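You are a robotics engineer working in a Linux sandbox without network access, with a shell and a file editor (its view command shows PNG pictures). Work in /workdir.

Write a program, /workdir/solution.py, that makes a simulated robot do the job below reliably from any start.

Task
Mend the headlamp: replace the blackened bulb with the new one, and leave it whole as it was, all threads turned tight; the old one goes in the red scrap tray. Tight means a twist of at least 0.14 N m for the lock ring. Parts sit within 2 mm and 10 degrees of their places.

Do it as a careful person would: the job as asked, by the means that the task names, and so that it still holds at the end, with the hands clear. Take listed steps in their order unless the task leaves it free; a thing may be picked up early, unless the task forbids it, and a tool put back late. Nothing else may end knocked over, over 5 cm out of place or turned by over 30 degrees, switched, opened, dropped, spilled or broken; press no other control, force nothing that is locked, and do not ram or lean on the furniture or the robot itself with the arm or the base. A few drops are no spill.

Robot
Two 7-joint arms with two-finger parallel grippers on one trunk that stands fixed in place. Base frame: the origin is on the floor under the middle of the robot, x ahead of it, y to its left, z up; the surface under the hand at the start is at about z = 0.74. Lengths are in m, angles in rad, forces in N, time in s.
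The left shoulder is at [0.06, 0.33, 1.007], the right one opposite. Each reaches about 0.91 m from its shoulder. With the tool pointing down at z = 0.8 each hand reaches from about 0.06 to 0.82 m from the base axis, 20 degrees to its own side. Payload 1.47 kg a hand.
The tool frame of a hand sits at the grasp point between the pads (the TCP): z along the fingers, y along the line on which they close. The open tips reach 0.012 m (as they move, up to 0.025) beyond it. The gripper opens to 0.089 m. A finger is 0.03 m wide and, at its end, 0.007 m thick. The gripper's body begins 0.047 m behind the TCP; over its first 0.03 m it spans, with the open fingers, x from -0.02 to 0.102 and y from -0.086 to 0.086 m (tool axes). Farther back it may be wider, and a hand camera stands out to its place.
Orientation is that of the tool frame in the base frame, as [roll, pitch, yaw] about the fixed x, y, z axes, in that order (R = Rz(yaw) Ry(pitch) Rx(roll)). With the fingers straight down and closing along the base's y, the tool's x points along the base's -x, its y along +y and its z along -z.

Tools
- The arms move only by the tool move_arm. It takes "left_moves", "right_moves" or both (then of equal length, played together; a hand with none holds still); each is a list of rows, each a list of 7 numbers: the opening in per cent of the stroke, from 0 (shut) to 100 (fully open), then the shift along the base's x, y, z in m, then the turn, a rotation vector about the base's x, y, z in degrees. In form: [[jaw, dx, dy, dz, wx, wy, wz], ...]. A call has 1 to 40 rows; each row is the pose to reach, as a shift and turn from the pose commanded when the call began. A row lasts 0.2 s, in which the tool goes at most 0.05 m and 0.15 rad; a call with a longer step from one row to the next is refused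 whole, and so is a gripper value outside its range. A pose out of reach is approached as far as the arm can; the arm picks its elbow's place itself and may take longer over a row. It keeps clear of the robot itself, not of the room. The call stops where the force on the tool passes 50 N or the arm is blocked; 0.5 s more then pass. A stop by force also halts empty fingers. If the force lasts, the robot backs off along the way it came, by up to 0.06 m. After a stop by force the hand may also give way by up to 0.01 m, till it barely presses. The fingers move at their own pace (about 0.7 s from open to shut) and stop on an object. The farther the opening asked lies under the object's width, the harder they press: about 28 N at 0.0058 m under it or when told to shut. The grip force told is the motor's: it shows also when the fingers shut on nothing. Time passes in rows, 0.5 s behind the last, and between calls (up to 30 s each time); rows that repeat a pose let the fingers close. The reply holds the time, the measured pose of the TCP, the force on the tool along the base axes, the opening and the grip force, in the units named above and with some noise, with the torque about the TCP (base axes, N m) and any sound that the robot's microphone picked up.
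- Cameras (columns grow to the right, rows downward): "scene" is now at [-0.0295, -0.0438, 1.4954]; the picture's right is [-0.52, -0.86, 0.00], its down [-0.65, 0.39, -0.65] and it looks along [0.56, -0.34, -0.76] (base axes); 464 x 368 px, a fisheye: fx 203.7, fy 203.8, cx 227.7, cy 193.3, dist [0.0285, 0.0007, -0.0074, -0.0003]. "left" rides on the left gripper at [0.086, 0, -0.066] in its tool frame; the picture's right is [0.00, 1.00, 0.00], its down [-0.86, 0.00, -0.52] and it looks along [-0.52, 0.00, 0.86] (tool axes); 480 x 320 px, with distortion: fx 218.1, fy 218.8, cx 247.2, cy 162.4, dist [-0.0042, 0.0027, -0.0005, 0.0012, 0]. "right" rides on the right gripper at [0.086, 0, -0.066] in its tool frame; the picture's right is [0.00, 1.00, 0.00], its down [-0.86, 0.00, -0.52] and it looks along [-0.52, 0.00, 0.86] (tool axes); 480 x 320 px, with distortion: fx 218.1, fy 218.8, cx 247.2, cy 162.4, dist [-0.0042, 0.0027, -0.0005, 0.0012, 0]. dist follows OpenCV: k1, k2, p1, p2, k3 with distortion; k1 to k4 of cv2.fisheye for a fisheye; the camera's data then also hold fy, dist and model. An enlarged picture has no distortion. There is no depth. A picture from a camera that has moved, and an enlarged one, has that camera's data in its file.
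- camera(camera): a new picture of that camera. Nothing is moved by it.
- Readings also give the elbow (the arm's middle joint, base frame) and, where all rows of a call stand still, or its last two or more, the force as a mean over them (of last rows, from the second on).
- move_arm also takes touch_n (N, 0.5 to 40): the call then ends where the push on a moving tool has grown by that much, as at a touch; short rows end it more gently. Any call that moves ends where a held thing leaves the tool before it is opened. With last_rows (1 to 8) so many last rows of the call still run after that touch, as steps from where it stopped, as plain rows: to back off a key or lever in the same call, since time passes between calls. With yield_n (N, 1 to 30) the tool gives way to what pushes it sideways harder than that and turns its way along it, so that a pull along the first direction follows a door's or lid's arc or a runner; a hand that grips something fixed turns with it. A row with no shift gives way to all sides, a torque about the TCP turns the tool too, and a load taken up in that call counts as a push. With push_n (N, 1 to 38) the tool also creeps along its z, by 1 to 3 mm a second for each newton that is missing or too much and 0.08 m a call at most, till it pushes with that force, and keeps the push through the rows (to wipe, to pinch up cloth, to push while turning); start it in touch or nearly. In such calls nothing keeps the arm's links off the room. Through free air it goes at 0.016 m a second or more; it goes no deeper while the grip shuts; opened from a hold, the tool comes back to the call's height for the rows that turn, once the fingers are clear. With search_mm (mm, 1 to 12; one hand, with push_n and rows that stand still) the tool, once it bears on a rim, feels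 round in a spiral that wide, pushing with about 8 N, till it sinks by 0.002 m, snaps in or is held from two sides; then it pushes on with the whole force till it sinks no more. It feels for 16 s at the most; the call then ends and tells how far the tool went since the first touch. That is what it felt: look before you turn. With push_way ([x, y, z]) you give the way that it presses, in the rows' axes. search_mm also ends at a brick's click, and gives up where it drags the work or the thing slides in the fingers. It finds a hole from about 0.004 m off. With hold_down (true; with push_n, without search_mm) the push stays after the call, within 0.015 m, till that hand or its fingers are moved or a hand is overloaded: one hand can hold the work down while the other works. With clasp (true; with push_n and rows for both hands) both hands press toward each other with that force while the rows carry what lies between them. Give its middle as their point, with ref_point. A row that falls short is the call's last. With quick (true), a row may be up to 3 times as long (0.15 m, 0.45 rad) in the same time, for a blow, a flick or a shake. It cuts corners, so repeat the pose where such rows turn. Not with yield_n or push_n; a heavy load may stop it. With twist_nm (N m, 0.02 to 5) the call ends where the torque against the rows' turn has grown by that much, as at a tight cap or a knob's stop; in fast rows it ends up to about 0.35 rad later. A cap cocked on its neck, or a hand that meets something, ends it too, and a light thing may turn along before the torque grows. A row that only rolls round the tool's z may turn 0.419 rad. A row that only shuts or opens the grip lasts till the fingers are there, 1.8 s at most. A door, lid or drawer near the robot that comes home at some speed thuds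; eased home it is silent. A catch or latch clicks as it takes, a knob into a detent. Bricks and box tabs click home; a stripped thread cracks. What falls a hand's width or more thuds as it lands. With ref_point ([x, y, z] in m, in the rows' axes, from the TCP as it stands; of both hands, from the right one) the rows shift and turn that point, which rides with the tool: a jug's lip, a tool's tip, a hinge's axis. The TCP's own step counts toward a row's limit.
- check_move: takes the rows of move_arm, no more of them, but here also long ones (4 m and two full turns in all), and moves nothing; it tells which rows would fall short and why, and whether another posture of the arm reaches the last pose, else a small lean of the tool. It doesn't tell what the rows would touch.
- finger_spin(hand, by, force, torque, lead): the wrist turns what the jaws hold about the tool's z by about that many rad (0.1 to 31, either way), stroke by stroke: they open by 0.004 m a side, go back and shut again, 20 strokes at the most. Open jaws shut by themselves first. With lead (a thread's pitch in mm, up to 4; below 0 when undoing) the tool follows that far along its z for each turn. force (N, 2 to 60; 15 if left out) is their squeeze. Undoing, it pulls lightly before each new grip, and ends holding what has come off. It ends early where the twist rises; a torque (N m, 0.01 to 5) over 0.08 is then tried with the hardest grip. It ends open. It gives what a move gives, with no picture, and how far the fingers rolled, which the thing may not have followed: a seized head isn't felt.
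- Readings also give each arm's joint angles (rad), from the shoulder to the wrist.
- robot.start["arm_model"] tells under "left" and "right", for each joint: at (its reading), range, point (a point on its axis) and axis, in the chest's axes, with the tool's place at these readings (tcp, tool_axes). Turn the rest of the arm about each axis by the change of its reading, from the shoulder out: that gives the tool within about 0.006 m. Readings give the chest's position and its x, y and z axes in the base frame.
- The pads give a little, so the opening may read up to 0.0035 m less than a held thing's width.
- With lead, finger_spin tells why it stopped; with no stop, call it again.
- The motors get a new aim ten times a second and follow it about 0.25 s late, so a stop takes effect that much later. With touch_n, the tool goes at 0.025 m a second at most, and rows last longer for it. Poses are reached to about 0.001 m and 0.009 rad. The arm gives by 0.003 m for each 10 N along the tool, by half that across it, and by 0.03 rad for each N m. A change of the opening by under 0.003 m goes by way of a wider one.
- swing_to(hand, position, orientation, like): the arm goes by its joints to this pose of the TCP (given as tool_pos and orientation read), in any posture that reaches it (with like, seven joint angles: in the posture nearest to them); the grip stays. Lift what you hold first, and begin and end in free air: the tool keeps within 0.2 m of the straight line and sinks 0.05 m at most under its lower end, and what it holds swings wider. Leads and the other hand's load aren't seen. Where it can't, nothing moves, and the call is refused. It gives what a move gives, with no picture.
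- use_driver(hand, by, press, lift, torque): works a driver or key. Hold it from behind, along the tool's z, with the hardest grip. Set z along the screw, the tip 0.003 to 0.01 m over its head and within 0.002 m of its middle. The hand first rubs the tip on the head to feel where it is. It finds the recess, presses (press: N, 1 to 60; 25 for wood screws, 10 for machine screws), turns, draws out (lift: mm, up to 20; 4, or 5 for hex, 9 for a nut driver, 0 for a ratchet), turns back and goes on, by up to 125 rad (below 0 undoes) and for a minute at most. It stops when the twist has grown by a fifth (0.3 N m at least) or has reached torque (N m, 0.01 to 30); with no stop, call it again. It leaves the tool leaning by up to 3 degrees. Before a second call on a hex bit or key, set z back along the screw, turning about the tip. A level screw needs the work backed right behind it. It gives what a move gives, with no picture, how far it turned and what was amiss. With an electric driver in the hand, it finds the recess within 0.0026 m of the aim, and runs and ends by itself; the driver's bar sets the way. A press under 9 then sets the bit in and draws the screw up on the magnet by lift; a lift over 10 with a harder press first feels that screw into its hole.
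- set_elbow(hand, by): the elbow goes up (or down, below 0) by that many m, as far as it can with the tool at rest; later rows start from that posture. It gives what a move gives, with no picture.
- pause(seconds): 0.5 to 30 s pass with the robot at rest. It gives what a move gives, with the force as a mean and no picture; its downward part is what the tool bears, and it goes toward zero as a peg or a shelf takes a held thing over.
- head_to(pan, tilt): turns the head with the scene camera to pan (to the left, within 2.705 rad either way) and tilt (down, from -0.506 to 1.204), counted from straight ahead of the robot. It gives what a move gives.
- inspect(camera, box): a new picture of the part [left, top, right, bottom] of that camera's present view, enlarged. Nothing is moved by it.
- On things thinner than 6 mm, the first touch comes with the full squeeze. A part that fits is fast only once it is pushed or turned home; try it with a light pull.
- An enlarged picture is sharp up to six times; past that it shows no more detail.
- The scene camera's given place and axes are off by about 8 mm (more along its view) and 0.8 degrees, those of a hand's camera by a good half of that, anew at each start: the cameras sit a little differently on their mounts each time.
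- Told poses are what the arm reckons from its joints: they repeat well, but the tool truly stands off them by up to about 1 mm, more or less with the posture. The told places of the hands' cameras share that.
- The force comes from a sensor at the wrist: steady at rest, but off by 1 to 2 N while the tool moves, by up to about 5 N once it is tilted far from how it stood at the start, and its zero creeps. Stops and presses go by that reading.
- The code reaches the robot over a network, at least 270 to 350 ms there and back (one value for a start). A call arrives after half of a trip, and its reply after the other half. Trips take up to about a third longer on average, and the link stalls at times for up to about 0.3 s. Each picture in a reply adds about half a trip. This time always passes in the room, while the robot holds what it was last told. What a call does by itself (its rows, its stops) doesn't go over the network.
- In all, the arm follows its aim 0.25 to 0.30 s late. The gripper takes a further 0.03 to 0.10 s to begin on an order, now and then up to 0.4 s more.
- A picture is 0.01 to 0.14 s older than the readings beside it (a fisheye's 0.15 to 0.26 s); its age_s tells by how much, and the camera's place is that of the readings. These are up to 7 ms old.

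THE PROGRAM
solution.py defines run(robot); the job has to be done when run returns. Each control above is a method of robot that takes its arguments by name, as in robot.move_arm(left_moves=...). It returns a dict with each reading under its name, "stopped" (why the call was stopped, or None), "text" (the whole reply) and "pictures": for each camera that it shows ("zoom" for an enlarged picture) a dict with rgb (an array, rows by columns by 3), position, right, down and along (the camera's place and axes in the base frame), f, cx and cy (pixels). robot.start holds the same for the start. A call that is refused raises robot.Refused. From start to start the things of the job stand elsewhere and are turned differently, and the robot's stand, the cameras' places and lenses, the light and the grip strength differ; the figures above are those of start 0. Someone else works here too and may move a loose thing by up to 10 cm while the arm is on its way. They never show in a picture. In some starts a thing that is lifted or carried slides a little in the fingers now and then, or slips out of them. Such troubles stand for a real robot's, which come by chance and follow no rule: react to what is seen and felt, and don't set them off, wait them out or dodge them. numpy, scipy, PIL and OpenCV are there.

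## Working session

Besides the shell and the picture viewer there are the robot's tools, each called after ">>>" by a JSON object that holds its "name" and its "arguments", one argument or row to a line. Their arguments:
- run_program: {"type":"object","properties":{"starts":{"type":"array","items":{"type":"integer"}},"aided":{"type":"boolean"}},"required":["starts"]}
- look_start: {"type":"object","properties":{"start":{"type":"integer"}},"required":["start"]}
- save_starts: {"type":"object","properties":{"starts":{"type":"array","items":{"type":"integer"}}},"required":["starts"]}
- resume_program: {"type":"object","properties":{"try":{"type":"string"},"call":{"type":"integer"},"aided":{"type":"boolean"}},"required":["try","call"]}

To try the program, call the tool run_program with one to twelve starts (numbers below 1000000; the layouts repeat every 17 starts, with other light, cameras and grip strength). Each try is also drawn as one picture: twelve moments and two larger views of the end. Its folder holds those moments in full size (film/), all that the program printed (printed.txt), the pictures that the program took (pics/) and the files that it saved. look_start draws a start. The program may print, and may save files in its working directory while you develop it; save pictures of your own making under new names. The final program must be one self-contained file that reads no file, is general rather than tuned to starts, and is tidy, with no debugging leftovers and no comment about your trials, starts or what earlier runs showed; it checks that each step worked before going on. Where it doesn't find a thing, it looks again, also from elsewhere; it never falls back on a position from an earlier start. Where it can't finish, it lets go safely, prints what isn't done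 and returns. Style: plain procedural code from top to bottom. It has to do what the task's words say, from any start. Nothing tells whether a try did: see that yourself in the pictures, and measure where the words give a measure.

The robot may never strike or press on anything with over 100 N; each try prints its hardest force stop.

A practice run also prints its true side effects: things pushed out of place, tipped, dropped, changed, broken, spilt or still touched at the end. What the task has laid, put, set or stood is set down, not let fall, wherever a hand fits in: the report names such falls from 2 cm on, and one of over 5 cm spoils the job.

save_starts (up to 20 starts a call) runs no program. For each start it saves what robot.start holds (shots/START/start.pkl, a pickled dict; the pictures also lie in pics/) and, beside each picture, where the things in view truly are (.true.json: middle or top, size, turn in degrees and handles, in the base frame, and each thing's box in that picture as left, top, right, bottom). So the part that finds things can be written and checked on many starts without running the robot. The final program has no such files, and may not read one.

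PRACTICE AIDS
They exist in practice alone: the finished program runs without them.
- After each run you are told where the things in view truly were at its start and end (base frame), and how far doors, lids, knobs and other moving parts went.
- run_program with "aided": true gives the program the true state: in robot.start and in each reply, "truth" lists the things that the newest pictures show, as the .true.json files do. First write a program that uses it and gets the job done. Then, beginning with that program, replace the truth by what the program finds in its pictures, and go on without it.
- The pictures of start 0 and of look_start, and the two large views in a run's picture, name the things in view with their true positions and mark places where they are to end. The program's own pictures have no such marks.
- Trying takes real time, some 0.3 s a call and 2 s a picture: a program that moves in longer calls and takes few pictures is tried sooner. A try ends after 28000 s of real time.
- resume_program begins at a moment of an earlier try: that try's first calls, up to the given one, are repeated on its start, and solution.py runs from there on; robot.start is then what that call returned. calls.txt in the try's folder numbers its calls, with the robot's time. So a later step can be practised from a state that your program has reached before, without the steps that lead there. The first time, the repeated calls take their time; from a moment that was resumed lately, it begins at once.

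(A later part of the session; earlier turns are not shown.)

```bash
cd /workdir && cat src/d_fit.py
```

```text
# ---------------------------------------------------------------- shapes

def line(start, end, count):
    """Points along a straight edge, each with the edge's direction."""
    start, end = np.array(start, float), np.array(end, float)
    points = start + (np.arange(count)[:, None] + 0.5) / count * (end - start)
    return np.c_[points, np.tile((end - start) / length(end - start), (count, 1))]


def circle(radius, height, count=48):
    angle = (np.arange(count) + 0.5) * 2 * np.pi / count
    x, y, zero = np.cos(angle), np.sin(angle), np.zeros(count)
    return np.c_[radius * x, radius * y, zero + height, -y, x, zero]


def carry(pose, edges):
    return np.c_[apply(pose, edges[:, :3]), edges[:, 3:] @ pose[:3, :3].T]


def box_edges(low, high, count):
    corners = grid(*zip(low, high))
    return np.vstack([line(a, b, count) for a in corners for b in corners
                      if (a != b).sum() == 1 and (b - a).sum() > 1.0])


def box_points(low, high):
    return grid(*[np.linspace(a, b, int(np.sqrt(b - a) / 2) + 2) for a, b in zip(low, high)])


def box_distance(points, low, high):
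    beyond = np.maximum(np.array(low) - points, points - np.array(high))
    return length(np.maximum(beyond, 0)) + np.minimum(beyond.max(-1), 0)


def solid(profile=(), rings=(), sides=(), boxes=(), slots=(), count=4):
    """A shape, given in mm: a turned profile of (radius, height), with boxes added and slots cut.

    Rings and sides number the profile's corners and stretches that show as edges. A box is
    (bearing, low corner, high corner), a slot (bearing, half width, depth).
    """
    shape = {"boxes": boxes, "slots": slots, "sides": [profile[k] + profile[k + 1] for k in sides], "field": None}
    if profile:
        corners = np.array(profile, float)
        shape["bottom"] = corners[:, 1].min() - 40
        cells = ((np.vstack([corners, corners[::-1] * [-1, 1]]) - [0, shape["bottom"]]) * 10).round().astype(np.int32)
        filled = cv2.fillPoly(np.zeros(cells.max(0)[::-1] + 400, np.uint8), [cells], 1)
        outer, inner = (cv2.distanceTransform(mask, cv2.DIST_L2, 5) for mask in (1 - filled, filled))
        shape["field"] = (outer - inner + filled) / 10
    edges = [np.zeros((0, 6))] + [circle(*profile[k]) for k in rings]
    edges += [carry(turn(z=angle), box_edges(low, high, count)) for angle, low, high in boxes]
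    edges += [carry(turn(z=angle), line([16, y, z], [21.5, y, z], 6))
              for angle, half, depth in slots for y in (-half, half) for z in (0, -depth)]
    edges = np.vstack(edges)
    shape["edges"] = edges[abs(distance(shape, edges[:, :3] * MM)) < 0.2 * MM] * [MM, MM, MM, 1, 1, 1]
    shape["points"] = MM * np.vstack([circle(*corner, 12)[:, :3] for corner in profile]
                                     + [apply(turn(z=angle), box_points(low, high)) for angle, low, high in boxes])
    return shape


def distance(shape, points):
    """Signed distance of points, given in the shape's frame, from its surface."""
    points = points / MM
    result = np.full(points.shape[:-1], 1000.0)
    if shape["field"] is not None:
        rows, columns = shape["field"].shape
        row = np.clip((points[..., 2] - shape["bottom"]) * 10 + 0.5, 0, rows - 1).astype(int)
        column = np.minimum(length(points[..., :2]) * 10 + 0.5, columns - 1).astype(int)
        result = shape["field"][row, column]
    for angle, low, high in shape["boxes"]:
        result = np.minimum(result, box_distance(points @ turn(z=angle)[:3, :3], low, high))
    for angle, half, depth in shape["slots"]:
        result = np.maximum(result, -box_distance(points @ turn(z=angle)[:3, :3], (0, -half, -depth), (99, half, 99)))
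    return result * MM


def outline(shape, pose, view, others=()):
    """The edges of a shape, in its own frame, that a camera sees past it and past other shapes."""
    eye = apply(inverse(pose), place(view["camera"]))
    edges = [shape["edges"]]
    for r0, z0, r1, z1 in np.array(shape["sides"]).reshape(-1, 4) * MM:
        grazing = np.degrees(np.arccos(np.clip((r0 + (r1 - r0) * (eye[2] - z0) / (z1 - z0)) / length(eye[:2]), -1, 1)))
        edges += [carry(turn(z=bearing(eye) + way * grazing), line([r0, 0, z0], [r1, 0, z1], 10)) for way in (1, -1)]
    edges = np.vstack(edges)
    rays = eye - edges[:, :3]
    steps = 0.5 * MM * 1.22 ** np.arange(26)
    passed = edges[:, None, :3] + steps[:, None] * (rays / length(rays)[:, None])[:, None]
    seen = distance(shape, passed).min(1) > -0.2 * MM
    for other, other_pose in others:
        seen &= distance(other, apply(inverse(other_pose) @ pose, passed)).min(1) > -0.2 * MM
    return edges[seen]


BULB_PROFILE = [(0, 17.75), (7.95, 17.75), (8.95, 16.75), (8.95, 0), (14.8, 0), (14.8, -3.25), (10.9, -3.25),
                (9.45, -12.3), (8, -12.3), (8, -38), (5.5, -44), (0, -46)]
TABS = [(0, 4.0), (112, 3.0), (-112, 3.0)]
BULB_BODY = solid(BULB_PROFILE, rings=(2, 3, 4, 5, 7), sides=(2, 6, 8))
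BULB = solid(BULB_PROFILE, rings=(2, 3, 4, 5, 7), sides=(2, 6, 8),
             boxes=[(angle, (14.3, -half, -3.25), (20.5, half, 0)) for angle, half in TABS]
             + [(angle, (5.2, -3.5, 17.75), (6.0, 3.5, 24.75)) for angle in (180, 90, -90)])
SOCKET = solid([(11.4, -30), (11.4, -3.78), (15.4, -3.78), (15.4, 0), (22, 0), (22, -14.3), (27.5, -14.3),
                (27.5, -21.5), (27.5, -30)], rings=(1, 3, 4, 6), sides=(4,),
               slots=[(angle, half + 0.5, 3.78) for angle, half in TABS])
RING = solid([(11.1, -3), (11.1, 0), (26.4, 0), (27, -1), (27, -15.2), (22.5, -15.2), (22.5, -3)],
             rings=(1, 2, 4), sides=(3,))
BOOT = solid([(0, 51.5), (15.5, 51.5), (15, 49), (15, 34), (31.5, 27), (31.5, 4), (32.4, 4), (32.4, 0), (0, 0)],
             rings=(1, 4, 7), sides=(2, 4))
LAMP = solid([(0, -20.7), (28, -20.7), (48.6, -30.7), (61, -41.7), (79, -69.7), (79, -86.7), (84.5, -86.7),
              (84.5, -96.7), (0, -96.7)], rings=(6,), boxes=[(0, (-95, -95, -113.7), (95, 95, -96.7))], count=16)
TRAY = solid(boxes=[(angle, (half - 4, -across, 0), (half, across, 26))
                    for angle, half, across in ((0, 70, 55), (90, 55, 70), (180, 70, 55), (270, 55, 70))])
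FINGER_EDGES = np.vstack([line(np.multiply(a, [1, way, 1]) * MM, np.multiply(b, [1, way, 1]) * MM, 12)
                          for way in (1, -1) for a, b in [
                              ((-8.97, 43.85, 9.83), (9.02, 44.11, 10.34)),
                              ((-13.61, 44.1, 3.47), (-14.68, 44.54, -21.49)),
                              ((16.21, 51.23, 7.48), (15.92, 51.45, -1.52)),
                              ((15.58, 47.4, 10.29), (15.56, 49.9, 10.31)),
                              ((8.02, 58.28, -4.51), (8.05, 58.37, -21.5))]])


@lru_cache
def gripper(width, fingers_only=False):
    """The hand's shape in the tool frame, at an opening given in mm."""
    pad, tip = width / 2, finger_reach(width * MM) / MM
    finger = [((-15.5, pad, tip - 5), (15.5, pad + 8, tip)), ((-15.5, pad, tip - 40), (15.5, pad + 13.5, tip - 6))]
    body = [((-16, 0, -47), (16, pad + 42, tip - 45)), ((-36, 0, -150), (36, 62, -47))]
    boxes = [(angle, *box) for angle in (0, 180) for box in finger + ([] if fingers_only else body)]
    return solid(boxes=boxes + ([] if fingers_only else [(0, (36, -24, -100), (104, 24, -47))]))


# ---------------------------------------------------------------- fitting shapes to pictures

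def project_edges(view, edges):
    """Pixels of edge points, and the unit normals of the edges in the picture."""
    pixels = project(view, edges[..., :3])
    along = project(view, edges[..., :3] + 0.1 * MM * edges[..., 3:]) - pixels
    return pixels, along[..., ::-1] * [1, -1] / (length(along)[..., None] + 1e-9)


def edge_support(view, pixels, normals, blur, contrast=12):
    """How well the picture has edges with these normals at these pixels, -1 to 1. Few points count for less."""
    if blur not in view["gradients"]:
        tones = cv2.GaussianBlur(view["tones"], (0, 0), blur)
        gx, gy = cv2.Sobel(tones, -1, 1, 0) / 8, cv2.Sobel(tones, -1, 0, 1) / 8
        tensor = np.dstack([(gx * gx).mean(2), (gx * gy).mean(2), (gy * gy).mean(2)])
        view["gradients"][blur] = tensor * np.float32(2 * np.pi * (1 + blur ** 2))
    xx, xy, yy = np.moveaxis(sample(view["gradients"][blur], pixels), -1, 0)
    x, y = np.moveaxis(normals.astype(np.float32), -1, 0)
    across = xx * x ** 2 + xy * (2 * x * y) + yy * y ** 2
    surplus = np.sqrt(np.maximum(across, 0)) - np.sqrt(np.maximum(xx + yy - across, 0))
    return np.tanh(surplus / contrast).sum(-1) / max(pixels.shape[-2], 100)


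def match(edges_of, pose, views, half, slack):
    """The shift of a pose at which all pictures together support its edges best, and that support."""
    pixel = length(place(pose) - place(views[0]["camera"])) / views[0]["f"]
    blur = max(1.5, round(half / 14 / pixel))
    steps = span(half / pixel, 1.3 * blur)
    shifts = grid(steps, steps, steps) * pixel
    total = -0.002 * ((shifts / MM / slack[:3]) ** 2).sum(1)
    for view in views:
        pixels, normals = project_edges(view, carry(pose, edges_of(pose, view)))
        scores = edge_support(view, pixels + grid(steps, steps)[:, None, ::-1], normals, blur)
        offsets = project(view, place(pose) + shifts) - project(view, place(pose))
        total += sample(scores.reshape(len(steps), -1), (offsets - steps[0]) / (1.3 * blur))
    return shifts[total.argmax()], total.max()


def nearest_edges(view, edges, reach):
    """For each edge point, the picture's likeliest edge within `reach` pixels across it."""
    pixels, normals = project_edges(view, edges)
    offsets = span(reach + 1, 0.5)
    across = pixels[:, None] + offsets[:, None] * normals[:, None]
    tones = sum(sample(view["tones"], across + way * normals[:, None, ::-1] * [1, -1]) for way in (-1.5, 0, 1.5)) / 3
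    slope = length(tones[:, 2:] - tones[:, :-2])
    before, at, after = slope[:, :-2], slope[:, 1:-1], slope[:, 2:]
    merit = np.sqrt(at) * np.exp(-0.5 * (offsets[2:-2] / reach) ** 2) * (at >= before) * (at >= after)
    best = np.arange(len(edges)), merit.argmax(1)
    offset = offsets[2:-2][best[1]] + 0.25 * (before - after)[best] / np.minimum((before - 2 * at + after)[best], -1e-6)
    found = (merit[best] > 0) & (at[best] > 2) & in_picture(view, pixels)
    return (pixels + offset[:, None] * normals)[found], normals[found], found


def fit(edges_of, pose, views, moved, slack, wobble=0.4):
    """Refine a pose, first moved by a shift, till its edges lie on those in the pictures.

    Returns it with its support. The slack is how far the pose may well be off: along the base's axes in mm, then about its own. Each
    picture has a small shift of its own, as the arm stands a little off its reading in each posture.
    """
    def varied(change):
        return shift(*(change[:3] + change[6:]) * MM) @ pose @ turn(*change[3:6])

    change = np.r_[moved / MM, np.zeros(3 + 3 * len(views))]
    stiffness = 1 / np.r_[slack, np.full(3 * len(views), wobble)] ** 2
    parts = [np.r_[0:6, 6 + 3 * k:9 + 3 * k] for k in range(len(views))]
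    for reach in (6, 4, 3, 2):
        edges = [edges_of(varied(change[part]), view) for view, part in zip(views, parts)]
        matches = [nearest_edges(view, carry(varied(change[part]), own), reach)
                   for view, part, own in zip(views, parts, edges)]
        for _ in range(3):
            curvature, gradient = np.diag(stiffness), stiffness * change
            for view, part, own, (pixels, normals, found) in zip(views, parts, edges, matches):
                misses = np.array([((project(view, apply(varied(trial), own[found, :3])) - pixels) * normals).sum(1)
                                   for trial in change[part] + 0.01 * np.eye(10, 9, -1)])
                slopes = (misses[1:] - misses[0]) / 0.01
                weighted = 0.5 * slopes / (1 + (misses[0] / max(0.7, reach / 4)) ** 2)
                curvature[np.ix_(part, part)] += weighted @ slopes.T
                gradient[part] += weighted @ misses[0]
            change -= np.linalg.solve(curvature, gradient)
    scores = [edge_support(view, *project_edges(view, carry(varied(change[part]), own)), 0.5)
              for view, part, own in zip(views, parts, edges)]
    return varied(np.r_[change[:6], 0, 0, 0]), np.mean(scores)


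def locate(shape, guesses, views, half, slack, others=()):
    """Search the pictures round each guessed pose, and refine the likeliest. Returns pose and support."""
    def edges_of(pose, view):
        return outline(shape, pose, view, others)

    trials = sorted(((guess, *match(edges_of, guess, views, half, slack)) for guess in guesses), key=lambda t: -t[2])
    fits = [fit(edges_of, guess, views, moved, slack) for guess, moved, _ in trials[:5]]
    fits += [fit(edges_of, pose, views, match(edges_of, pose, views, 3 * MM, slack)[0], slack) for pose, _ in fits]
    return max(fits, key=lambda result: result[1])


def finger_offset(views):
    """Where the open fingers seem to be in the tool frame, in pictures by a camera at its told place."""
    camera = views[0]["camera"]
    shifts = grid(*[span(16 * MM, 1.4 * MM)] * 3, [0], [0], [0])
    scores = sum(edge_support(view, *project_edges(view, FINGER_EDGES + shifts[:, None]), 3, 60) for view in views)
    edges = carry(inverse(camera), FINGER_EDGES)
    pose, support = fit(lambda pose, view: edges, shift(*shifts[scores.argmax(), :3]) @ camera, views,
                        np.zeros(3), [9, 9, 9, 0.6, 0.6, 0.6], wobble=0.01)
    return pose @ inverse(camera), support
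```

```bash
cd /workdir && cat src/e_find.py
```

```text
# ---------------------------------------------------------------- what stands out in a picture

def disc(radius, thickness=-1):
    radius = int(radius)
    return cv2.circle(np.zeros((2 * radius + 1,) * 2, np.uint8), (radius, radius), radius, 1, thickness)


def pixels_per_mm(view):
    middle = on_level(view, np.array(view["rgb"].shape[1::-1]) / 2, TABLE + 0.04)[0]
    return view["f"] * MM / length(middle - place(view["camera"]))


def log_colours(view):
    return np.log(cv2.GaussianBlur(view["rgb"].astype(np.float32), (0, 0), 1.0) + 6)


def seen_in(view, image, points):
    """An image of the view's size, read where the points show; not a number where they do not."""
    pixels = project(view, points)
    return np.where(in_picture(view, pixels), sample(image, pixels), np.nan)


def brass(view, points):
    """How much yellower than its surroundings a small patch at each point is, as a bulb's blades are."""
    scale, colours = pixels_per_mm(view), log_colours(view)
    small = cv2.morphologyEx(colours[..., :2].min(2) - colours[..., 2], cv2.MORPH_TOPHAT, disc(7 * scale)) ** 2
    image = cv2.GaussianBlur(small, (0, 0), 3.5 * scale) - 3.5 * cv2.GaussianBlur(small, (0, 0), 12 * scale)
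    return seen_in(view, image, points)


def tones_round(view, points, radii, facing):
    """For each radius in mm, the tones on a circle round each point, darkest first."""
    tone = cv2.GaussianBlur(log_colours(view).mean(2), (0, 0), 2 * pixels_per_mm(view))
    circles = [circle(radius * MM, 0, 8)[:, :3] @ facing[:3, :3].T for radius in radii]
    return [np.sort([seen_in(view, tone, points + offset) for offset in offsets], 0) for offsets in circles]


def dark_patch(view, points):
    """How much darker than its surroundings a patch of the boot's size round each point is."""
    middle, rim, outside = tones_round(view, points, (8, 24, 46), view["camera"])
    return outside[:4].mean(0) - np.maximum(middle[-1], rim[4:].mean(0))


def pale_band(view, points):
    """How much paler than its hole and its surroundings a level band of the ring's size round each point is."""
    hole, band, outside = tones_round(view, points, (4, 19, 42), np.eye(4))
    return band[1] - np.maximum(hole[4], outside[5])


def largest_patch(mask):
    """Pixels of the largest connected part of a mask."""
    _, labels = cv2.connectedComponents(cv2.morphologyEx(mask.astype(np.uint8), cv2.MORPH_OPEN, disc(1)))
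    return np.argwhere(labels == 1 + np.bincount(labels.ravel(), minlength=2)[1:].argmax())[:, ::-1]


def tray_in(view):
    """Pose of the red tray's floor, with x along its length; None if the picture does not show it."""
    colours = log_colours(view)
    pixels = largest_patch(colours[..., 0] - colours[..., 1] > 0.7)
    if len(pixels) < 100:
        return None
    middle, size, angle = cv2.minAreaRect(on_level(view, pixels, TABLE + 0.02)[:, :2].astype(np.float32))
    return shift(*middle, TABLE + 0.004) @ turn(z=angle + 90 * (size[1] > size[0]))


# Of each part: the width at which it is held, the height in its frame that the fingers must stay
# above, the measure by which it stands out in a picture, the height of that mark in its frame and
# over the table, and the support that a fit must have.
PARTS = {name: dict(zip(("shape", "width", "floor", "measure", "mark", "height", "support"), row)) for name, *row in [
    ("boot", BOOT, 0.030, 0.034, dark_patch, 0.026, 0.026, 0.45),
    ("ring", RING, 0.055, -0.0152, pale_band, 0.0, 0.015, 0.45),
    ("old bulb", BULB, 0.018, 0.0, brass, 0.021, 0.04, 0.35),
    ("new bulb", BULB, 0.018, 0.0, brass, 0.021, 0.04, 0.35)]}
SHAPES = {"lamp": LAMP, "socket": SOCKET, "tray": TRAY, **{name: part["shape"] for name, part in PARTS.items()}}
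SEAT = {"boot": shift(z=-20.7 * MM), "ring": shift(z=3.2 * MM),
        "old bulb": shift(z=-0.55 * MM), "new bulb": shift(z=-0.55 * MM)}


def mark(name, pose):
    return apply(pose, [0, 0, PARTS[name]["mark"]])


def home(name):
    """A part's place in the lamp. The turn of the round parts is counted from how they sat at first."""
    lamp = things["lamp"]
    return (lamp if SHAPES[name] is BULB else shift(*place(lamp))) @ SEAT[name]


def off_lamp(pose):
    return length((pose - things["lamp"])[:2, 3]) > 0.1


def standing(but=()):
    """Shapes and poses of the things that are known and not in the hand."""
    return [(SHAPES[name], pose) for name, pose in things.items() if name != state["held"] and name not in but]


# ---------------------------------------------------------------- moving clear of things

def clearance(points, but=()):
    """The least distance of the points from the table and from what stands on it."""
    gaps = [points[:, 2].min() - TABLE - (0 if "lamp" in things else LAMP_HEIGHT)]
    gaps += [np.maximum(area.query(points[:, :2])[0], points[:, 2] - top).min() for area, top in state["clutter"]]
    gaps += [distance(shape, apply(inverse(pose), points)).min() for shape, pose in standing(but)]
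    return min(gaps)


def hand_points(hand):
    """Points all over the hand and what it holds, in the tool frame."""
    points = gripper(round(float(reading(hand, "width")) / MM))["points"]
    if state["held"]:
        points = np.vstack([points, apply(state["in hand"], SHAPES[state["held"]]["points"])])
    return points


def travel(hand, goal):
    """Go to a pose, rising and drawing back on the way as far as is needed to pass everything."""
    def drawn_back(pose, height):
        rise = max(0.0, height - pose[2, 3])
        inward = (SHOULDER[hand] - place(pose)) * [1, 1, 0]
        return shift(*(0.6 * rise + 0.2 * (height - lowest)) * inward / length(inward) + [0, 0, rise]) @ pose

    start, points = tool(hand), hand_points(hand)
    lowest = min(start[2, 3], goal[2, 3])
    wanted = min(0.02, 0.9 * clearance(apply(start, points)), 0.9 * clearance(apply(goal, points)))
    routes = []
    for height in lowest + np.arange(0, 0.25, 0.02):
        stops = [start, drawn_back(start, height), drawn_back(goal, height), goal]
        poses = [pose for a, b in zip(stops, stops[1:]) for pose in between(hand, a, b, 0.02)]
        routes.append((min(min(clearance(apply(pose, points)) - wanted, MAX_STRETCH + 0.012 - stretch(hand, pose))
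                           for pose in poses), stops))
        if routes[-1][0] >= 0:
            break
    for stop in max(routes, key=lambda route: route[0])[1][1:]:
        if not near(tool(hand), stop, 2 * MM, 1) and move(hand, stop):
            raise Setback(f"the {hand} arm was stopped on its way")
        if abs(reading(hand, "joint angles")[2]) > 0.45:
            state["reply"] = robot.set_elbow(hand=hand, by=0.2)
    if not near(tool(hand), goal, 8 * MM, 3):
        state["unreached"].append(goal)
        raise Setback(f"the {hand} arm fell short of its goal")


def near(pose, other, far, angle):
    return length(place(pose) - place(other)) < far and length(rotation_vector(pose @ inverse(other))) < angle


def rest_pose(hand):
    return hand_pose(hand, np.array([0.40, 0.50 * SIDE[hand], 1.03]), 45)


def rest(hand):
    if not near(tool(hand), rest_pose(hand), 0.01, 5):
        travel(hand, rest_pose(hand))


def use_hand(hand):
    """Bring the other hand out of the way. On first use, find the camera's true place from the fingers."""
    rest("right" if hand == "left" else "left")
    state["hand"] = hand
    for y in (0.25, 0.35, 0.15):
        if hand in state["calibrated"]:
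            return
        travel(hand, hand_pose(hand, np.array([0.40, y * SIDE[hand], 0.97]), 45))
        views = [hand_view(hand, apply(tool(hand), [0, way * 0.05, -0.005]), 0.036) for way in (1, -1)]
        offset, support = finger_offset([dict(view, camera=state["mount"][hand]) for view in views])
        if support > 0.35:
            state["mount"][hand] = inverse(offset) @ state["mount"][hand]
            state["calibrated"].add(hand)


def nearer_hand(point):
    return "left" if point[1] > 0.015 else "right"


# ---------------------------------------------------------------- looking for things

def survey():
    """Map the table from the head's camera: the tray, the leaflet, and whatever else stands there."""
    for hand in SIDE:
        rest(hand)
    robot.head_to(pan=0.0, tilt=0.85)
    state["lens"]["scene"] = robot.camera(camera="scene")["pictures"]["scene"]
    view = head_view([0.55, 0.0, TABLE], 1.7)
    xs, ys = np.arange(0.2, 1.15, 0.005), span(0.7, 0.005)
    cells = grid(xs, ys, [TABLE]).reshape(len(xs), len(ys), 3)
    colours = sample(log_colours(view), project(view, cells))
    colours -= np.median(colours[20:110, 70:210], axis=(0, 1))
    tone = colours.mean(2)
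    paper = cv2.fillConvexPoly(np.zeros(tone.shape, np.uint8), cv2.convexHull(largest_patch(tone > 0.42)), 1) > 0
    state["coloured"] = cells[length(colours - tone[..., None]) > 0.2]
    state["clutter"] = [(cKDTree(cells[paper][:, :2]), TABLE + 0.28)]
    things["tray"] = tray_in(view)
    if things["tray"] is None:
        del things["tray"]
        raise GiveUp("the scrap tray is not in sight")


def note_clutter():
    """Coloured things other than the lamp and the tray count as obstacles."""
    cells = state["coloured"]
    other = (abs(cells - place(things["lamp"]))[:, :2].max(1) > 0.135) & (length(cells - place(things["tray"])) > 0.125)
    state["clutter"].append((cKDTree(cells[other, :2]), TABLE + 0.05))


def unclaimed(name, points):
    """Which points do not belong to another part that looks the same."""
    twins = [mark(other, pose) for other, pose in things.items() if other != name and SHAPES[other] is SHAPES[name]]
    return np.all([length((points - twin)[:, :2]) > 0.035 for twin in twins] + [np.ones(len(points), bool)], axis=0)


def spots_from_head(name, height):
    """The likeliest places of a part, as the head's camera sees them."""
    for hand in SIDE:
        rest(hand)
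    points = grid(np.arange(0.26, 0.9, 0.003), np.arange(-0.5, 0.6, 0.003), [height])
    views = [head_view([x, y, TABLE], 4) for x, y in grid([0.42, 0.74], [-0.28, 0.05, 0.38])]
    scores = np.nan_to_num(np.fmax.reduce([PARTS[name]["measure"](view, points) for view in views]))
    scores *= unclaimed(name, points)
    for _ in range(3):
        spot = points[scores.argmax()]
        scores *= length(points - spot) > 0.08
        yield spot


def viewpoint(hand, point, rolled):
    """A free pose with this roll from which the hand's camera looks straight at a point."""
    points = hand_points(hand)
    for leaning, far in sorted(grid(np.arange(0, 50, 3), [0.21, 0.24, 0.27, 0.3]).tolist(), key=lambda v: v[0] + 300 * v[1]):
        pose = hand_pose(hand, point, rolled, leaning)
        camera = pose @ state["mount"][hand]
        pose = shift(*point - apply(camera, [0, 0, far])) @ pose
        if in_reach(hand, pose) and clearance(apply(pose, points)) > 0.025:
            return pose
    return None


def wide_view(hand, point):
    """A picture of a point's surroundings, with the hand's own fingers painted out."""
    view = hand_view(hand, point, 0.14)
    view["rgb"] = view["rgb"].copy()
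    points = gripper(round(float(reading(hand, "width")) / MM))["points"]
    for way in (1, -1):
        finger = points[(points[:, 2] > -48 * MM) & (abs(points[:, 0]) < 0.02) & (way * points[:, 1] > 0)]
        hull = cv2.convexHull(project(view, apply(tool(hand), finger)).astype(np.int32))
        cv2.fillConvexPoly(view["rgb"], hull, np.median(view["rgb"], axis=(0, 1)).tolist())
    return view


def views_round(name, spot, hunt):
    """Close pictures of a spot from three sides. When hunting, it moves to what looks most like the part."""
    hand = nearer_hand(spot)
    use_hand(hand)
    heights = TABLE + np.arange(0.005 if "lamp" in things else 0.11, LAMP_HEIGHT, 0.003)
    points = grid(spot[0] + span(0.13, 0.003), spot[1] + span(0.13, 0.003), heights)
    points = points[unclaimed(name, points)]
    views, votes = [], -0.002 * length(points - spot)
    for rolled in (50, 145, 240)[::1 if roll(hand, tool(hand)) < 145 else -1]:
        pose = viewpoint(hand, spot, rolled)
        if pose is not None:
            travel(hand, pose)
            if hunt:
                scores = np.nan_to_num(PARTS[name]["measure"](wide_view(hand, spot), points))
                votes = votes + np.sqrt(np.maximum(scores, 0))
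                spot = points[votes.argmax()]
            views.append(hand_view(hand, spot, 0.055))
    return views, spot


def recognise(name, guesses, views):
    """Fit a part to pictures from guesses of its axis. Returns pose and support."""
    others = standing(but=[name])
    if SHAPES[name] is not BULB:
        return locate(SHAPES[name], guesses, views, 20 * MM, [20, 20, 20, 8, 8, 1], others)
    pose, _ = locate(BULB_BODY, guesses, views, 9 * MM, [9, 9, 9, 8, 8, 1], others)
    return locate(BULB, [pose @ turn(z=angle) for angle in range(0, 360, 6)], views, 3 * MM, [5] * 6, others)


def possible(name, pose, slack):
    """Whether a part can have this pose: on the lamp's axis, or else sunk into neither lamp nor table."""
    if "lamp" not in things or length((pose - things["lamp"])[:2, 3]) < 0.012 and pose[2, 3] > TABLE + 0.08:
        return True
    points = apply(pose, SHAPES[name]["points"])
    return min(points[:, 2].min() - TABLE, distance(LAMP, apply(inverse(things["lamp"]), points)).min()) > -slack


def examine(name, spot, hunt):
    """The part's pose if it is at this spot, upright or lying any other way; else None."""
    views, spot = views_round(name, spot, hunt)
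    upright = shift(*spot) @ shift(z=-PARTS[name]["mark"])
    leaning = [shift(*spot) @ lean(towards, angle) @ shift(z=-PARTS[name]["mark"]) for angle in range(12, 181, 12)
               for towards in np.linspace(0, 360, 1 + int(30 * np.sin(np.radians(angle))), endpoint=False)]
    best, most = None, PARTS[name]["support"]
    for guesses in [upright], leaning:
        guesses = [guess for guess in guesses if possible(name, guess, 14 * MM)]
        if guesses and len(views) > 1:
            pose, support = recognise(name, guesses, views)
            if support > most and possible(name, pose, 5 * MM):
                best, most = pose, support
                if tilt(pose) < 3 and support > PARTS[name]["support"] + 0.1:
                    break
    return best


def places_to_look(name, expected):
    """Spots where a part may be, the likeliest first, each with whether to hunt round it."""
    if expected is not None and not off_lamp(expected):
        yield mark(name, expected), False
    if expected is not None:
        yield mark(name, expected), True
    for spot in spots_from_head(name, TABLE + (PARTS[name]["height"] if "lamp" in things else 0.12)):
        yield spot, True
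    middle = things["lamp"][:2, 3] if "lamp" in things else [0.6, 0.0]
    for x, y in sorted(grid([-0.32, -0.1, 0.12], [-0.33, -0.11, 0.11, 0.33]).tolist(), key=length):
        yield np.array([middle[0] + x, middle[1] + y, TABLE + 0.04]), True


def find(name):
    for spot, hunt in places_to_look(name, things.get(name)):
        pose = examine(name, spot, hunt)
        if pose is not None:
            if SHAPES[name] is not BULB and name in things:
                pose = pose @ turn(z=lean_and_yaw(things[name])[1] - lean_and_yaw(pose)[1])
            things[name] = pose
            state["seen"].add(name)
            return
    raise GiveUp(f"the {name} cannot be found")


def look_at_tray():
    """Measure the tray's pose with a hand's camera."""
    hand = nearer_hand(place(things["tray"]))
    use_hand(hand)
    for rolled in sorted((50, 145, 240), key=lambda rolled: abs(rolled - roll(hand, tool(hand)))):
        pose = viewpoint(hand, place(things["tray"]), rolled)
        if pose is not None:
            travel(hand, pose)
            tray = tray_in(hand_view(hand, place(things["tray"]), 0.2))
            if tray is not None:
                things["tray"] = tray
                return
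    raise Setback("the scrap tray is not where it was")


def glance(hand, name, guesses, half, slack):
    """Fit a thing in one picture from where the hand is. Returns pose and support."""
    view = hand_view(hand, apply(guesses[0], SHAPES[name]["points"].mean(0)), 0.042)
    others = standing(but=[name]) + [(gripper(round(float(reading(hand, "width")) / MM), True), tool(hand))]
    if state["held"] not in (None, name):
        others.append((SHAPES[state["held"]], tool(hand) @ state["in hand"]))
    return locate(SHAPES[name], guesses, [view], half, slack, others)
```

```bash
cd /workdir && cat src/f_work.py
```

```text
# ---------------------------------------------------------------- planning a grip

def grip(width, floor, slant=0):
    """Tool pose in a part's frame, slanted about the closing line, with the fingers 2 mm over a floor."""
    beyond = np.sign(slant) * min(8, 15.5 * (1 - np.cos(np.radians(slant)))) * MM
    tips = shift(x=-beyond) @ turn(y=slant) @ FINGERS_DOWN
    lowest = apply(tips, grid([-15.5 * MM, 15.5 * MM], [0], [-28 * MM, 0]))[:, 2].min()
    return shift(z=floor + 2 * MM - lowest) @ tips @ shift(z=-finger_reach(width))


def grips(name):
    """The ways to hold a part, as cost, grip and width. At need a bulb is held by its flange."""
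    part = PARTS[name]
    holds = [(0, part["width"], part["floor"])] + [(100, 37 * MM, -19 * MM)] * (part["shape"] is BULB)
    return [(cost + 0.3 * abs(slant), grip(width, floor, slant), width)
            for cost, width, floor in holds for slant in (SLANTS if name != "ring" else [0])]


def effort(hand, name, pose, width):
    """How awkward it is to take or leave the part with the tool at this pose; infinite if it cannot be done."""
    leaning = tilt(pose @ FINGERS_DOWN)
    if leaning > 58 or not in_reach(hand, pose):
        return np.inf
    above, back = shift(z=HOVER) @ pose, pose @ shift(z=-STAND_OFF)
    if not all(in_reach(hand, other, 7 * MM) for other in (above, back)):
        return np.inf
    if any(near(other, unreached, 0.03, 20) for other in (above, back) for unreached in state["unreached"]):
        return np.inf
    points = np.vstack([gripper(round(opening / MM))["points"] for opening in (width, width + PLAY)])
    gap = min(clearance(apply(other, points), but=[name]) for other in (pose, above))
    return np.inf if gap < 0.5 * MM else 0.3 * leaning + 2 * max(0, 12 - gap / MM) + 0.02 * abs(roll(hand, pose) - 150)


def plan(name, goals, exact=None):
    """Choose a hand, a hold (a grip with its width) and a goal for a part.

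    The goals are pairs of cost and pose, and leave the part's turn about its own axis open. An exact
    goal fixes that too, and is taken if it can be done easily.
    """
    least, best = np.inf, None
    for (own_cost, held, width), hand in product(grips(name), SIDE):
        if own_cost > least:
            break
        taking = {angle: own_cost + effort(hand, name, things[name] @ turn(z=angle) @ held, width)
                  for angle in range(0, 360, 10)}
        easiest = min(taking, key=taking.get)
        choices = [(easiest, cost, goal @ turn(z=-easiest)) for cost, goal in goals]
        choices += [(angle, 0, exact) for angle in taking if exact is not None]
        for angle, cost, goal in choices:
            if cost + taking[angle] < least:
                cost += taking[angle] + 1.1 * effort(hand, name, goal @ turn(z=angle) @ held, width)
                if cost < least:
                    least, best = cost, (hand, (turn(z=angle) @ held, width), goal)
    if best is None:
        raise Setback(f"there is no way to take hold of the {name}")
    return best


def resting(name, point, leanings, cost):
    """Goals with the part's middle over a point on a level surface, at these leanings in all directions."""
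    goals = []
    for leaning, towards in grid(leanings, range(0, 360, 20)):
        pose = turn(z=towards) @ turn(y=leaning)
        points = apply(pose, SHAPES[name]["points"])
        low, high = points.min(0), points.max(0)
        goals.append((cost(abs(leaning)), shift(*point - np.r_[(low + high)[:2] / 2, low[2]]) @ pose))
    return goals


def free_place(name):
    """A bare place on the table near the lamp, well away from everything else."""
    lamp = place(things["lamp"])
    points = grid(np.arange(0.38, 0.62, 0.01), span(0.35, 0.01), [TABLE])
    room = [area.query(points[:, :2])[0] / 0.09 for area, _ in state["clutter"]]
    room += [length((points - place(pose))[:, :2]) / {"lamp": 0.2, "tray": 0.17}.get(other, 0.14)
             for other, pose in things.items() if other != name]
    from_shoulder = length(points - SHOULDER[nearer_hand(lamp)])
    return points[(3 * np.minimum(np.min(room, 0), 1) - length(points - lamp) - 2 * np.maximum(from_shoulder, 0.66)).argmax()]


def parking(name, cost=0):
    """Goals on the bare table: upright, or for a bulb lying down."""
    return resting(name, free_place(name), [79, -79] if SHAPES[name] is BULB else [0], lambda leaning: cost)


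def on_lamp(name, cost):
    return [(cost, home(name) @ turn(z=angle)) for angle in range(0, 360, 10)]


# ---------------------------------------------------------------- handling

def close_on(hand, name, width):
    set_opening(hand, 0.0)
    if abs(reading(hand, "width") - width) > 5 * MM:
        raise Setback(f"the fingers did not close on the {name}")
    state["held"], state["in hand"] = name, inverse(tool(hand)) @ things[name]


def grasp(hand, name, hold):
    """Take hold of a part, after a last look from close by."""
    held, width = hold
    use_hand(hand)
    travel(hand, things[name] @ held @ shift(z=-STAND_OFF))
    set_opening(hand, width + PLAY)
    state["seen"].discard(name)
    pose, support = glance(hand, name, [things[name]], 5 * MM, [3, 3, 0.1, 0.3, 0.3, 1])
    if support < PARTS[name]["support"] or not near(pose, things[name], 6 * MM, 5):
        raise Setback(f"the {name} is no longer where it was")
    things[name] = pose
    move(hand, pose @ held @ shift(z=-STAND_OFF))
    if move(hand, pose @ held, step=0.008, touch_n=8):
        state["unreached"].append(pose @ held @ shift(z=-STAND_OFF))
        raise Setback(f"the fingers met something on their way to the {name}")
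    move(hand, pose @ held)
    close_on(hand, name, width)


def lift(hand, force):
    """Draw the held part straight up, pulling no harder than this. Returns whether it came."""
    top = shift(z=HOVER) @ tool(hand)
    if move(hand, shift(z=0.012) @ tool(hand), step=0.002, touch_n=force):
        return False
    move(hand, top, step=0.015)
    return True


def pick_up(hand, name, hold):
    grasp(hand, name, hold)
    if not lift(hand, 20):
        release(hand)
        raise Setback(f"the {name} is stuck")


def measure_in_hand(hand):
    """See how the held part sits in the fingers, as it may have slid."""
    name = state["held"]
    guesses = [shift(z=-slid * MM) @ tool(hand) @ state["in hand"] for slid in (0, 3, 6, 9)]
    pose, support = glance(hand, name, guesses, 6 * MM, [5, 5, 5, 6, 6, 6])
    if support > PARTS[name]["support"]:
        state["in hand"] = inverse(tool(hand)) @ pose


def tool_for(goal, height=0.0):
    return shift(z=height) @ goal @ inverse(state["in hand"])


def hover_over(hand, goal):
    travel(hand, tool_for(goal, HOVER))
    measure_in_hand(hand)


def lower(hand, goal, force=3):
    """Bring the held part down on its goal till it touches. Returns how far above the goal it then is."""
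    move(hand, tool_for(goal, HOVER - 0.004))
    if not move(hand, tool_for(goal, 0.015), step=0.006, touch_n=force + 2):
        move(hand, tool_for(goal, 0.015))
        move(hand, tool_for(goal, -0.01), step=0.001, touch_n=force)
    return height_over(hand, goal)


def height_over(hand, goal):
    return (tool(hand) @ state["in hand"] - goal)[2, 3]


def feel_in(hand, force, search_mm):
    """Press the held part down while feeling round for its opening, then ease off."""
    play(hand, [tool(hand)] * 5, push_n=force, push_way=[0, 0, -1], search_mm=search_mm)
    bear(hand, 1)


def bear(hand, force):
    """Sink or rise in small steps till the hand presses down with this force, or pulls if it is below 0."""
    for _ in range(10):
        excess = reading(hand, "contact_force")[2] - force
        if abs(excess) < 0.8:
            return True
        play(hand, [shift(z=0.3 * MM * excess) @ tool(hand)] * 3)
    return False


def release(hand):
    """Let go, and draw the fingers back."""
    name, state["held"] = state["held"], None
    things[name] = tool(hand) @ state["in hand"]
    set_opening(hand, reading(hand, "width") + PLAY)
    move(hand, tool(hand) @ shift(z=-STAND_OFF), step=0.01)


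def back_off(hand, goal, trouble):
    move(hand, tool_for(goal, HOVER), step=0.01)
    raise Setback(trouble)


def set_down(hand, goal):
    hover_over(hand, goal)
    if lower(hand, goal) > 12 * MM:
        state["clutter"].append((cKDTree([goal[:2, 3]]), TABLE + 0.05))
        back_off(hand, goal, f"something is in the way of the {state['held']}")
    release(hand)


def recover(hand):
    """After a setback: put down what is still held, and bring the hand up into free air."""
    name, width = state["held"], float(reading(hand, "width"))
    if name == "ring" and on_neck(tool(hand) @ state["in hand"]):
        release(hand)
    elif name:
        set_down(hand, min(parking(name), key=lambda goal: effort(hand, name, tool_for(goal[1]), width))[1])
    elif state["opening"][hand] == 0:
        set_opening(hand, width + PLAY)
    move(hand, tool(hand) @ shift(z=-0.03), step=0.01)
    state["upset"] = False


# ---------------------------------------------------------------- turning the ring

def on_neck(ring):
    error = inverse(home("ring")) @ ring
    return length(error[:2, 3]) < 5 * MM and error[2, 3] < 14 * MM and tilt(error) < 15


def twist(hand, angle, step, lead=0.0, **options):
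    """Turn the held part about the upright through its middle, anticlockwise from above, rising by the lead."""
    middle = shift(*place(tool(hand) @ state["in hand"]))
    angles = np.linspace(0, angle, int(abs(angle) / step) + 2)[1:]
    return play(hand, [shift(z=lead * part / 360) @ middle @ turn(z=part) @ inverse(middle) @ tool(hand)
                       for part in angles], **options)


def room_to_turn(hand, way):
    """How far the hand can still turn anticlockwise (way 1) or clockwise (way -1)."""
    return max(0.0, 158 - way * SIDE[hand] * np.degrees(reading(hand, "joint angles")[6]))


def wind_back(hand, way):
    """Open, turn back as far as the wrist goes, and grip the ring squarely for a stroke this way."""
    ring, width = tool(hand) @ state["in hand"], PARTS["ring"]["width"]
    middle = shift(*things["lamp"][:2, 3], ring[2, 3])
    things["ring"], state["held"] = middle @ turn(z=lean_and_yaw(ring)[1]), None
    set_opening(hand, width + PLAY)
    twist(hand, -way * room_to_turn(hand, -way), 8)
    move(hand, middle @ turn(z=lean_and_yaw(tool(hand) @ FINGERS_DOWN)[1]) @ grip(width, PARTS["ring"]["floor"]))
    close_on(hand, "ring", width)


def unscrew(hand):
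    """Undo the held ring till a light pull lifts it off."""
    for _ in range(5):
        if room_to_turn(hand, 1) < 250:
            wind_back(hand, 1)
        twist(hand, room_to_turn(hand, 1), 8, PITCH)
        gripping = tool(hand)
        if lift(hand, 5):
            return
        move(hand, gripping)
    raise Setback("the ring does not come off")


def twist_felt(hand):
    """The torque on the hand about the upright, as a mean of some readings."""
    torques = []
    for _ in range(3):
        state["reply"] = robot.pause(seconds=0.5)
        torques.append(reading(hand, "wrist_torque")[2])
    return np.mean(torques)


def snug(hand, zero):
    """Turn the held ring on in small steps till it is tight or runs free again. Returns the twist."""
    if room_to_turn(hand, -1) < 30:
        wind_back(hand, -1)
    for step in range(10):
        twist(hand, -3, 1)
        felt = twist_felt(hand) - zero
        if felt >= TIGHT or step > 1 and felt < 0.06:
            break
    return felt


def tighten(hand, zero):
    """Screw the held ring down. It clamps only if it sits low and also resists being turned back."""
    for _ in range(8):
        if room_to_turn(hand, -1) < 40:
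            wind_back(hand, -1)
        if twist(hand, -room_to_turn(hand, -1), 5, push_n=4, twist_nm=0.08) and snug(hand, zero) >= TIGHT:
            twist(hand, 4, 1)
            if zero - twist_felt(hand) > 0.1 and height_over(hand, home("ring")) < 2.5 * MM:
                return snug(hand, zero)
            state["thread"] += 60
            unscrew(hand)
            raise Setback("the ring has stopped without clamping")
    raise Setback("the ring does not get tight")


# ---------------------------------------------------------------- the steps of the job

def seated(name):
    error = inverse(home(name)) @ things[name]
    return length(error[:2, 3]) < 3 * MM and error[2, 3] < 1.9 * MM and tilt(error) < 5


def place_lamp(name):
    """Take the lamp's pose from a part that sits in it."""
    part = things[name]
    things["lamp"] = things["socket"] = shift(*place(part)) @ turn(z=lean_and_yaw(part)[1]) @ inverse(SEAT[name])


def take_off_boot():
    hand, hold, goal = plan("boot", parking("boot"))
    pick_up(hand, "boot", hold)
    set_down(hand, goal)


def take_off_ring():
    hand, hold, goal = plan("ring", parking("ring"))
    if on_neck(things["ring"]):
        grasp(hand, "ring", hold)
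        unscrew(hand)
    else:
        pick_up(hand, "ring", hold)
    set_down(hand, goal)


def in_tray():
    """Look at the tray from close by, and tell whether the old bulb lies in it."""
    look_at_tray()
    x, y, z = apply(inverse(things["tray"]) @ things["old bulb"], [0, 0, -0.01])
    return abs(x) < 0.06 and abs(y) < 0.045 and z < 0.035


def scrap_old_bulb():
    leanings = [way * leaning for way in (1, -1) for leaning in (78, 64, 50, 30)]
    goals = resting("old bulb", place(things["tray"]), leanings, lambda leaning: 78 - leaning)
    hand, hold, goal = plan("old bulb", goals + parking("old bulb", 150))
    pick_up(hand, "old bulb", hold)
    set_down(hand, goal)


def fit_new_bulb():
    """Seat the bulb in its slots; where one grip cannot do that, bring it to where the next one can."""
    hand, hold, goal = plan("new bulb", on_lamp("new bulb", 40) + parking("new bulb", 150), home("new bulb"))
    pick_up(hand, "new bulb", hold)
    if off_lamp(goal):
        return set_down(hand, goal)
    aligned = near(goal, home("new bulb"), 0.01, 3)
    hover_over(hand, goal)
    socket, support = glance(hand, "socket", [things["lamp"]], 4 * MM, [3, 3, 0.3, 0.02, 0.02, 3])
    if support > 0.3:
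        goal = socket @ inverse(things["lamp"]) @ goal
    if lower(hand, goal, 5) > 14 * MM:
        back_off(hand, goal, "the new bulb has missed the socket")
    measure_in_hand(hand)
    for angle in (0, 2.5, -5):
        if aligned and height_over(hand, goal) > 1.8 * MM:
            twist(hand, angle, 1, twist_nm=0.05)
            feel_in(hand, 8, 2)
    release(hand)


def fit_ring():
    """Start the ring on its thread so that it ends as it sat, and turn it tight."""
    if state["twist"]:
        state["twist"] = 0.0
        return take_off_ring()
    hand, hold, goal = plan("ring", on_lamp("ring", 60), home("ring") @ turn(z=state["thread"]))
    if on_neck(things["ring"]):
        grasp(hand, "ring", hold)
        zero = twist_felt(hand)
    else:
        pick_up(hand, "ring", hold)
        hover_over(hand, goal)
        zero = twist_felt(hand)
        if lower(hand, goal, 4) > 6 * MM:
            feel_in(hand, 6, 3)
        if height_over(hand, goal) > 13 * MM:
            back_off(hand, goal, "the ring has missed the neck")
    state["twist"] = tighten(hand, zero)
    release(hand)


def fit_boot():
    """Push the boot home, and try it with a light pull."""
    hand, hold, goal = plan("boot", on_lamp("boot", 20) + parking("boot", 150), home("boot"))
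    pick_up(hand, "boot", hold)
    if off_lamp(goal):
        return set_down(hand, goal)
    hover_over(hand, goal)
    if lower(hand, goal, 4) > 4 * MM:
        feel_in(hand, 10, 4)
    bear(hand, 10)
    if not bear(hand, -2.5):
        back_off(hand, goal, "the boot does not stay on")
    bear(hand, 1)
    state["boot fast"] = True
    release(hand)


def work_on(name, step=None, done=lambda: True):
    """Repeat a step till a look at the part shows that it is done."""
    for _ in range(8):
        try:
            if state["upset"]:
                recover(state["hand"])
            if name not in state["seen"]:
                find(name)
            if done():
                return
            step()
        except (Setback, robot.Refused) as setback:
            print("Setback:", setback)
            state["upset"] = True
            state["seen"].discard(name)
    raise GiveUp(f"too many setbacks with the {name}")


def mend_lamp(undone):
    """Do the job, striking each step off the list once it is seen to be done."""
    survey()
    work_on("boot")
    place_lamp("boot")
    note_clutter()
    things["boot"] = home("boot")
    work_on("new bulb")

    work_on("boot", take_off_boot, lambda: off_lamp(things["boot"]))
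    things["ring"] = home("ring")
    state["seen"].add("ring")
    work_on("ring", take_off_ring, lambda: off_lamp(things["ring"]))

    things["old bulb"] = home("old bulb")
    work_on("old bulb")
    if off_lamp(things["old bulb"]) or tilt(things["old bulb"]) > 10:
        raise GiveUp("the old bulb is not in its socket")
    place_lamp("old bulb")
    work_on("old bulb", scrap_old_bulb, in_tray)
    undone.pop(0)

    work_on("new bulb", fit_new_bulb, lambda: seated("new bulb"))
    undone.pop(0)
    work_on("ring", fit_ring, lambda: state["twist"] >= TIGHT and seated("ring"))
    undone.pop(0)
    work_on("boot", fit_boot, lambda: state["boot fast"] and seated("boot"))
    undone.pop(0)


def stand_clear():
    """Put down whatever is still held, and take both hands away from the work."""
    for _ in range(3):
        try:
            if state["held"] or state["upset"]:
                recover(state["hand"])
            for hand in SIDE:
                rest(hand)
            return
        except (Setback, robot.Refused) as setback:
            print("Setback:", setback)


def run(robot_to_use):
    global robot
    robot = robot_to_use
    things.clear()
    state.update({"reply": robot.start, "lens": dict(robot.start["pictures"]), "calibrated": set(),
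                  "hand": "left", "opening": dict.fromkeys(SIDE, STROKE), "held": None, "upset": False,
                  "seen": set(), "clutter": [], "unreached": [], "thread": THREAD, "twist": 0.0, "boot fast": False})
    state["mount"] = {hand: inverse(tool(hand)) @ told_camera(state["lens"][hand]) for hand in SIDE}
    undone = ["old bulb into the tray", "new bulb into the socket", "lock ring on and tight", "boot on"]
    try:
        mend_lamp(undone)
        print(f"The lamp is mended; the lock ring was turned to {state['twist']:.2f} N m.")
    except (GiveUp, Setback, robot.Refused) as reason:
        print(f"Stopped, as {reason}. Not done: {', '.join(undone)}.")
    stand_clear()
```

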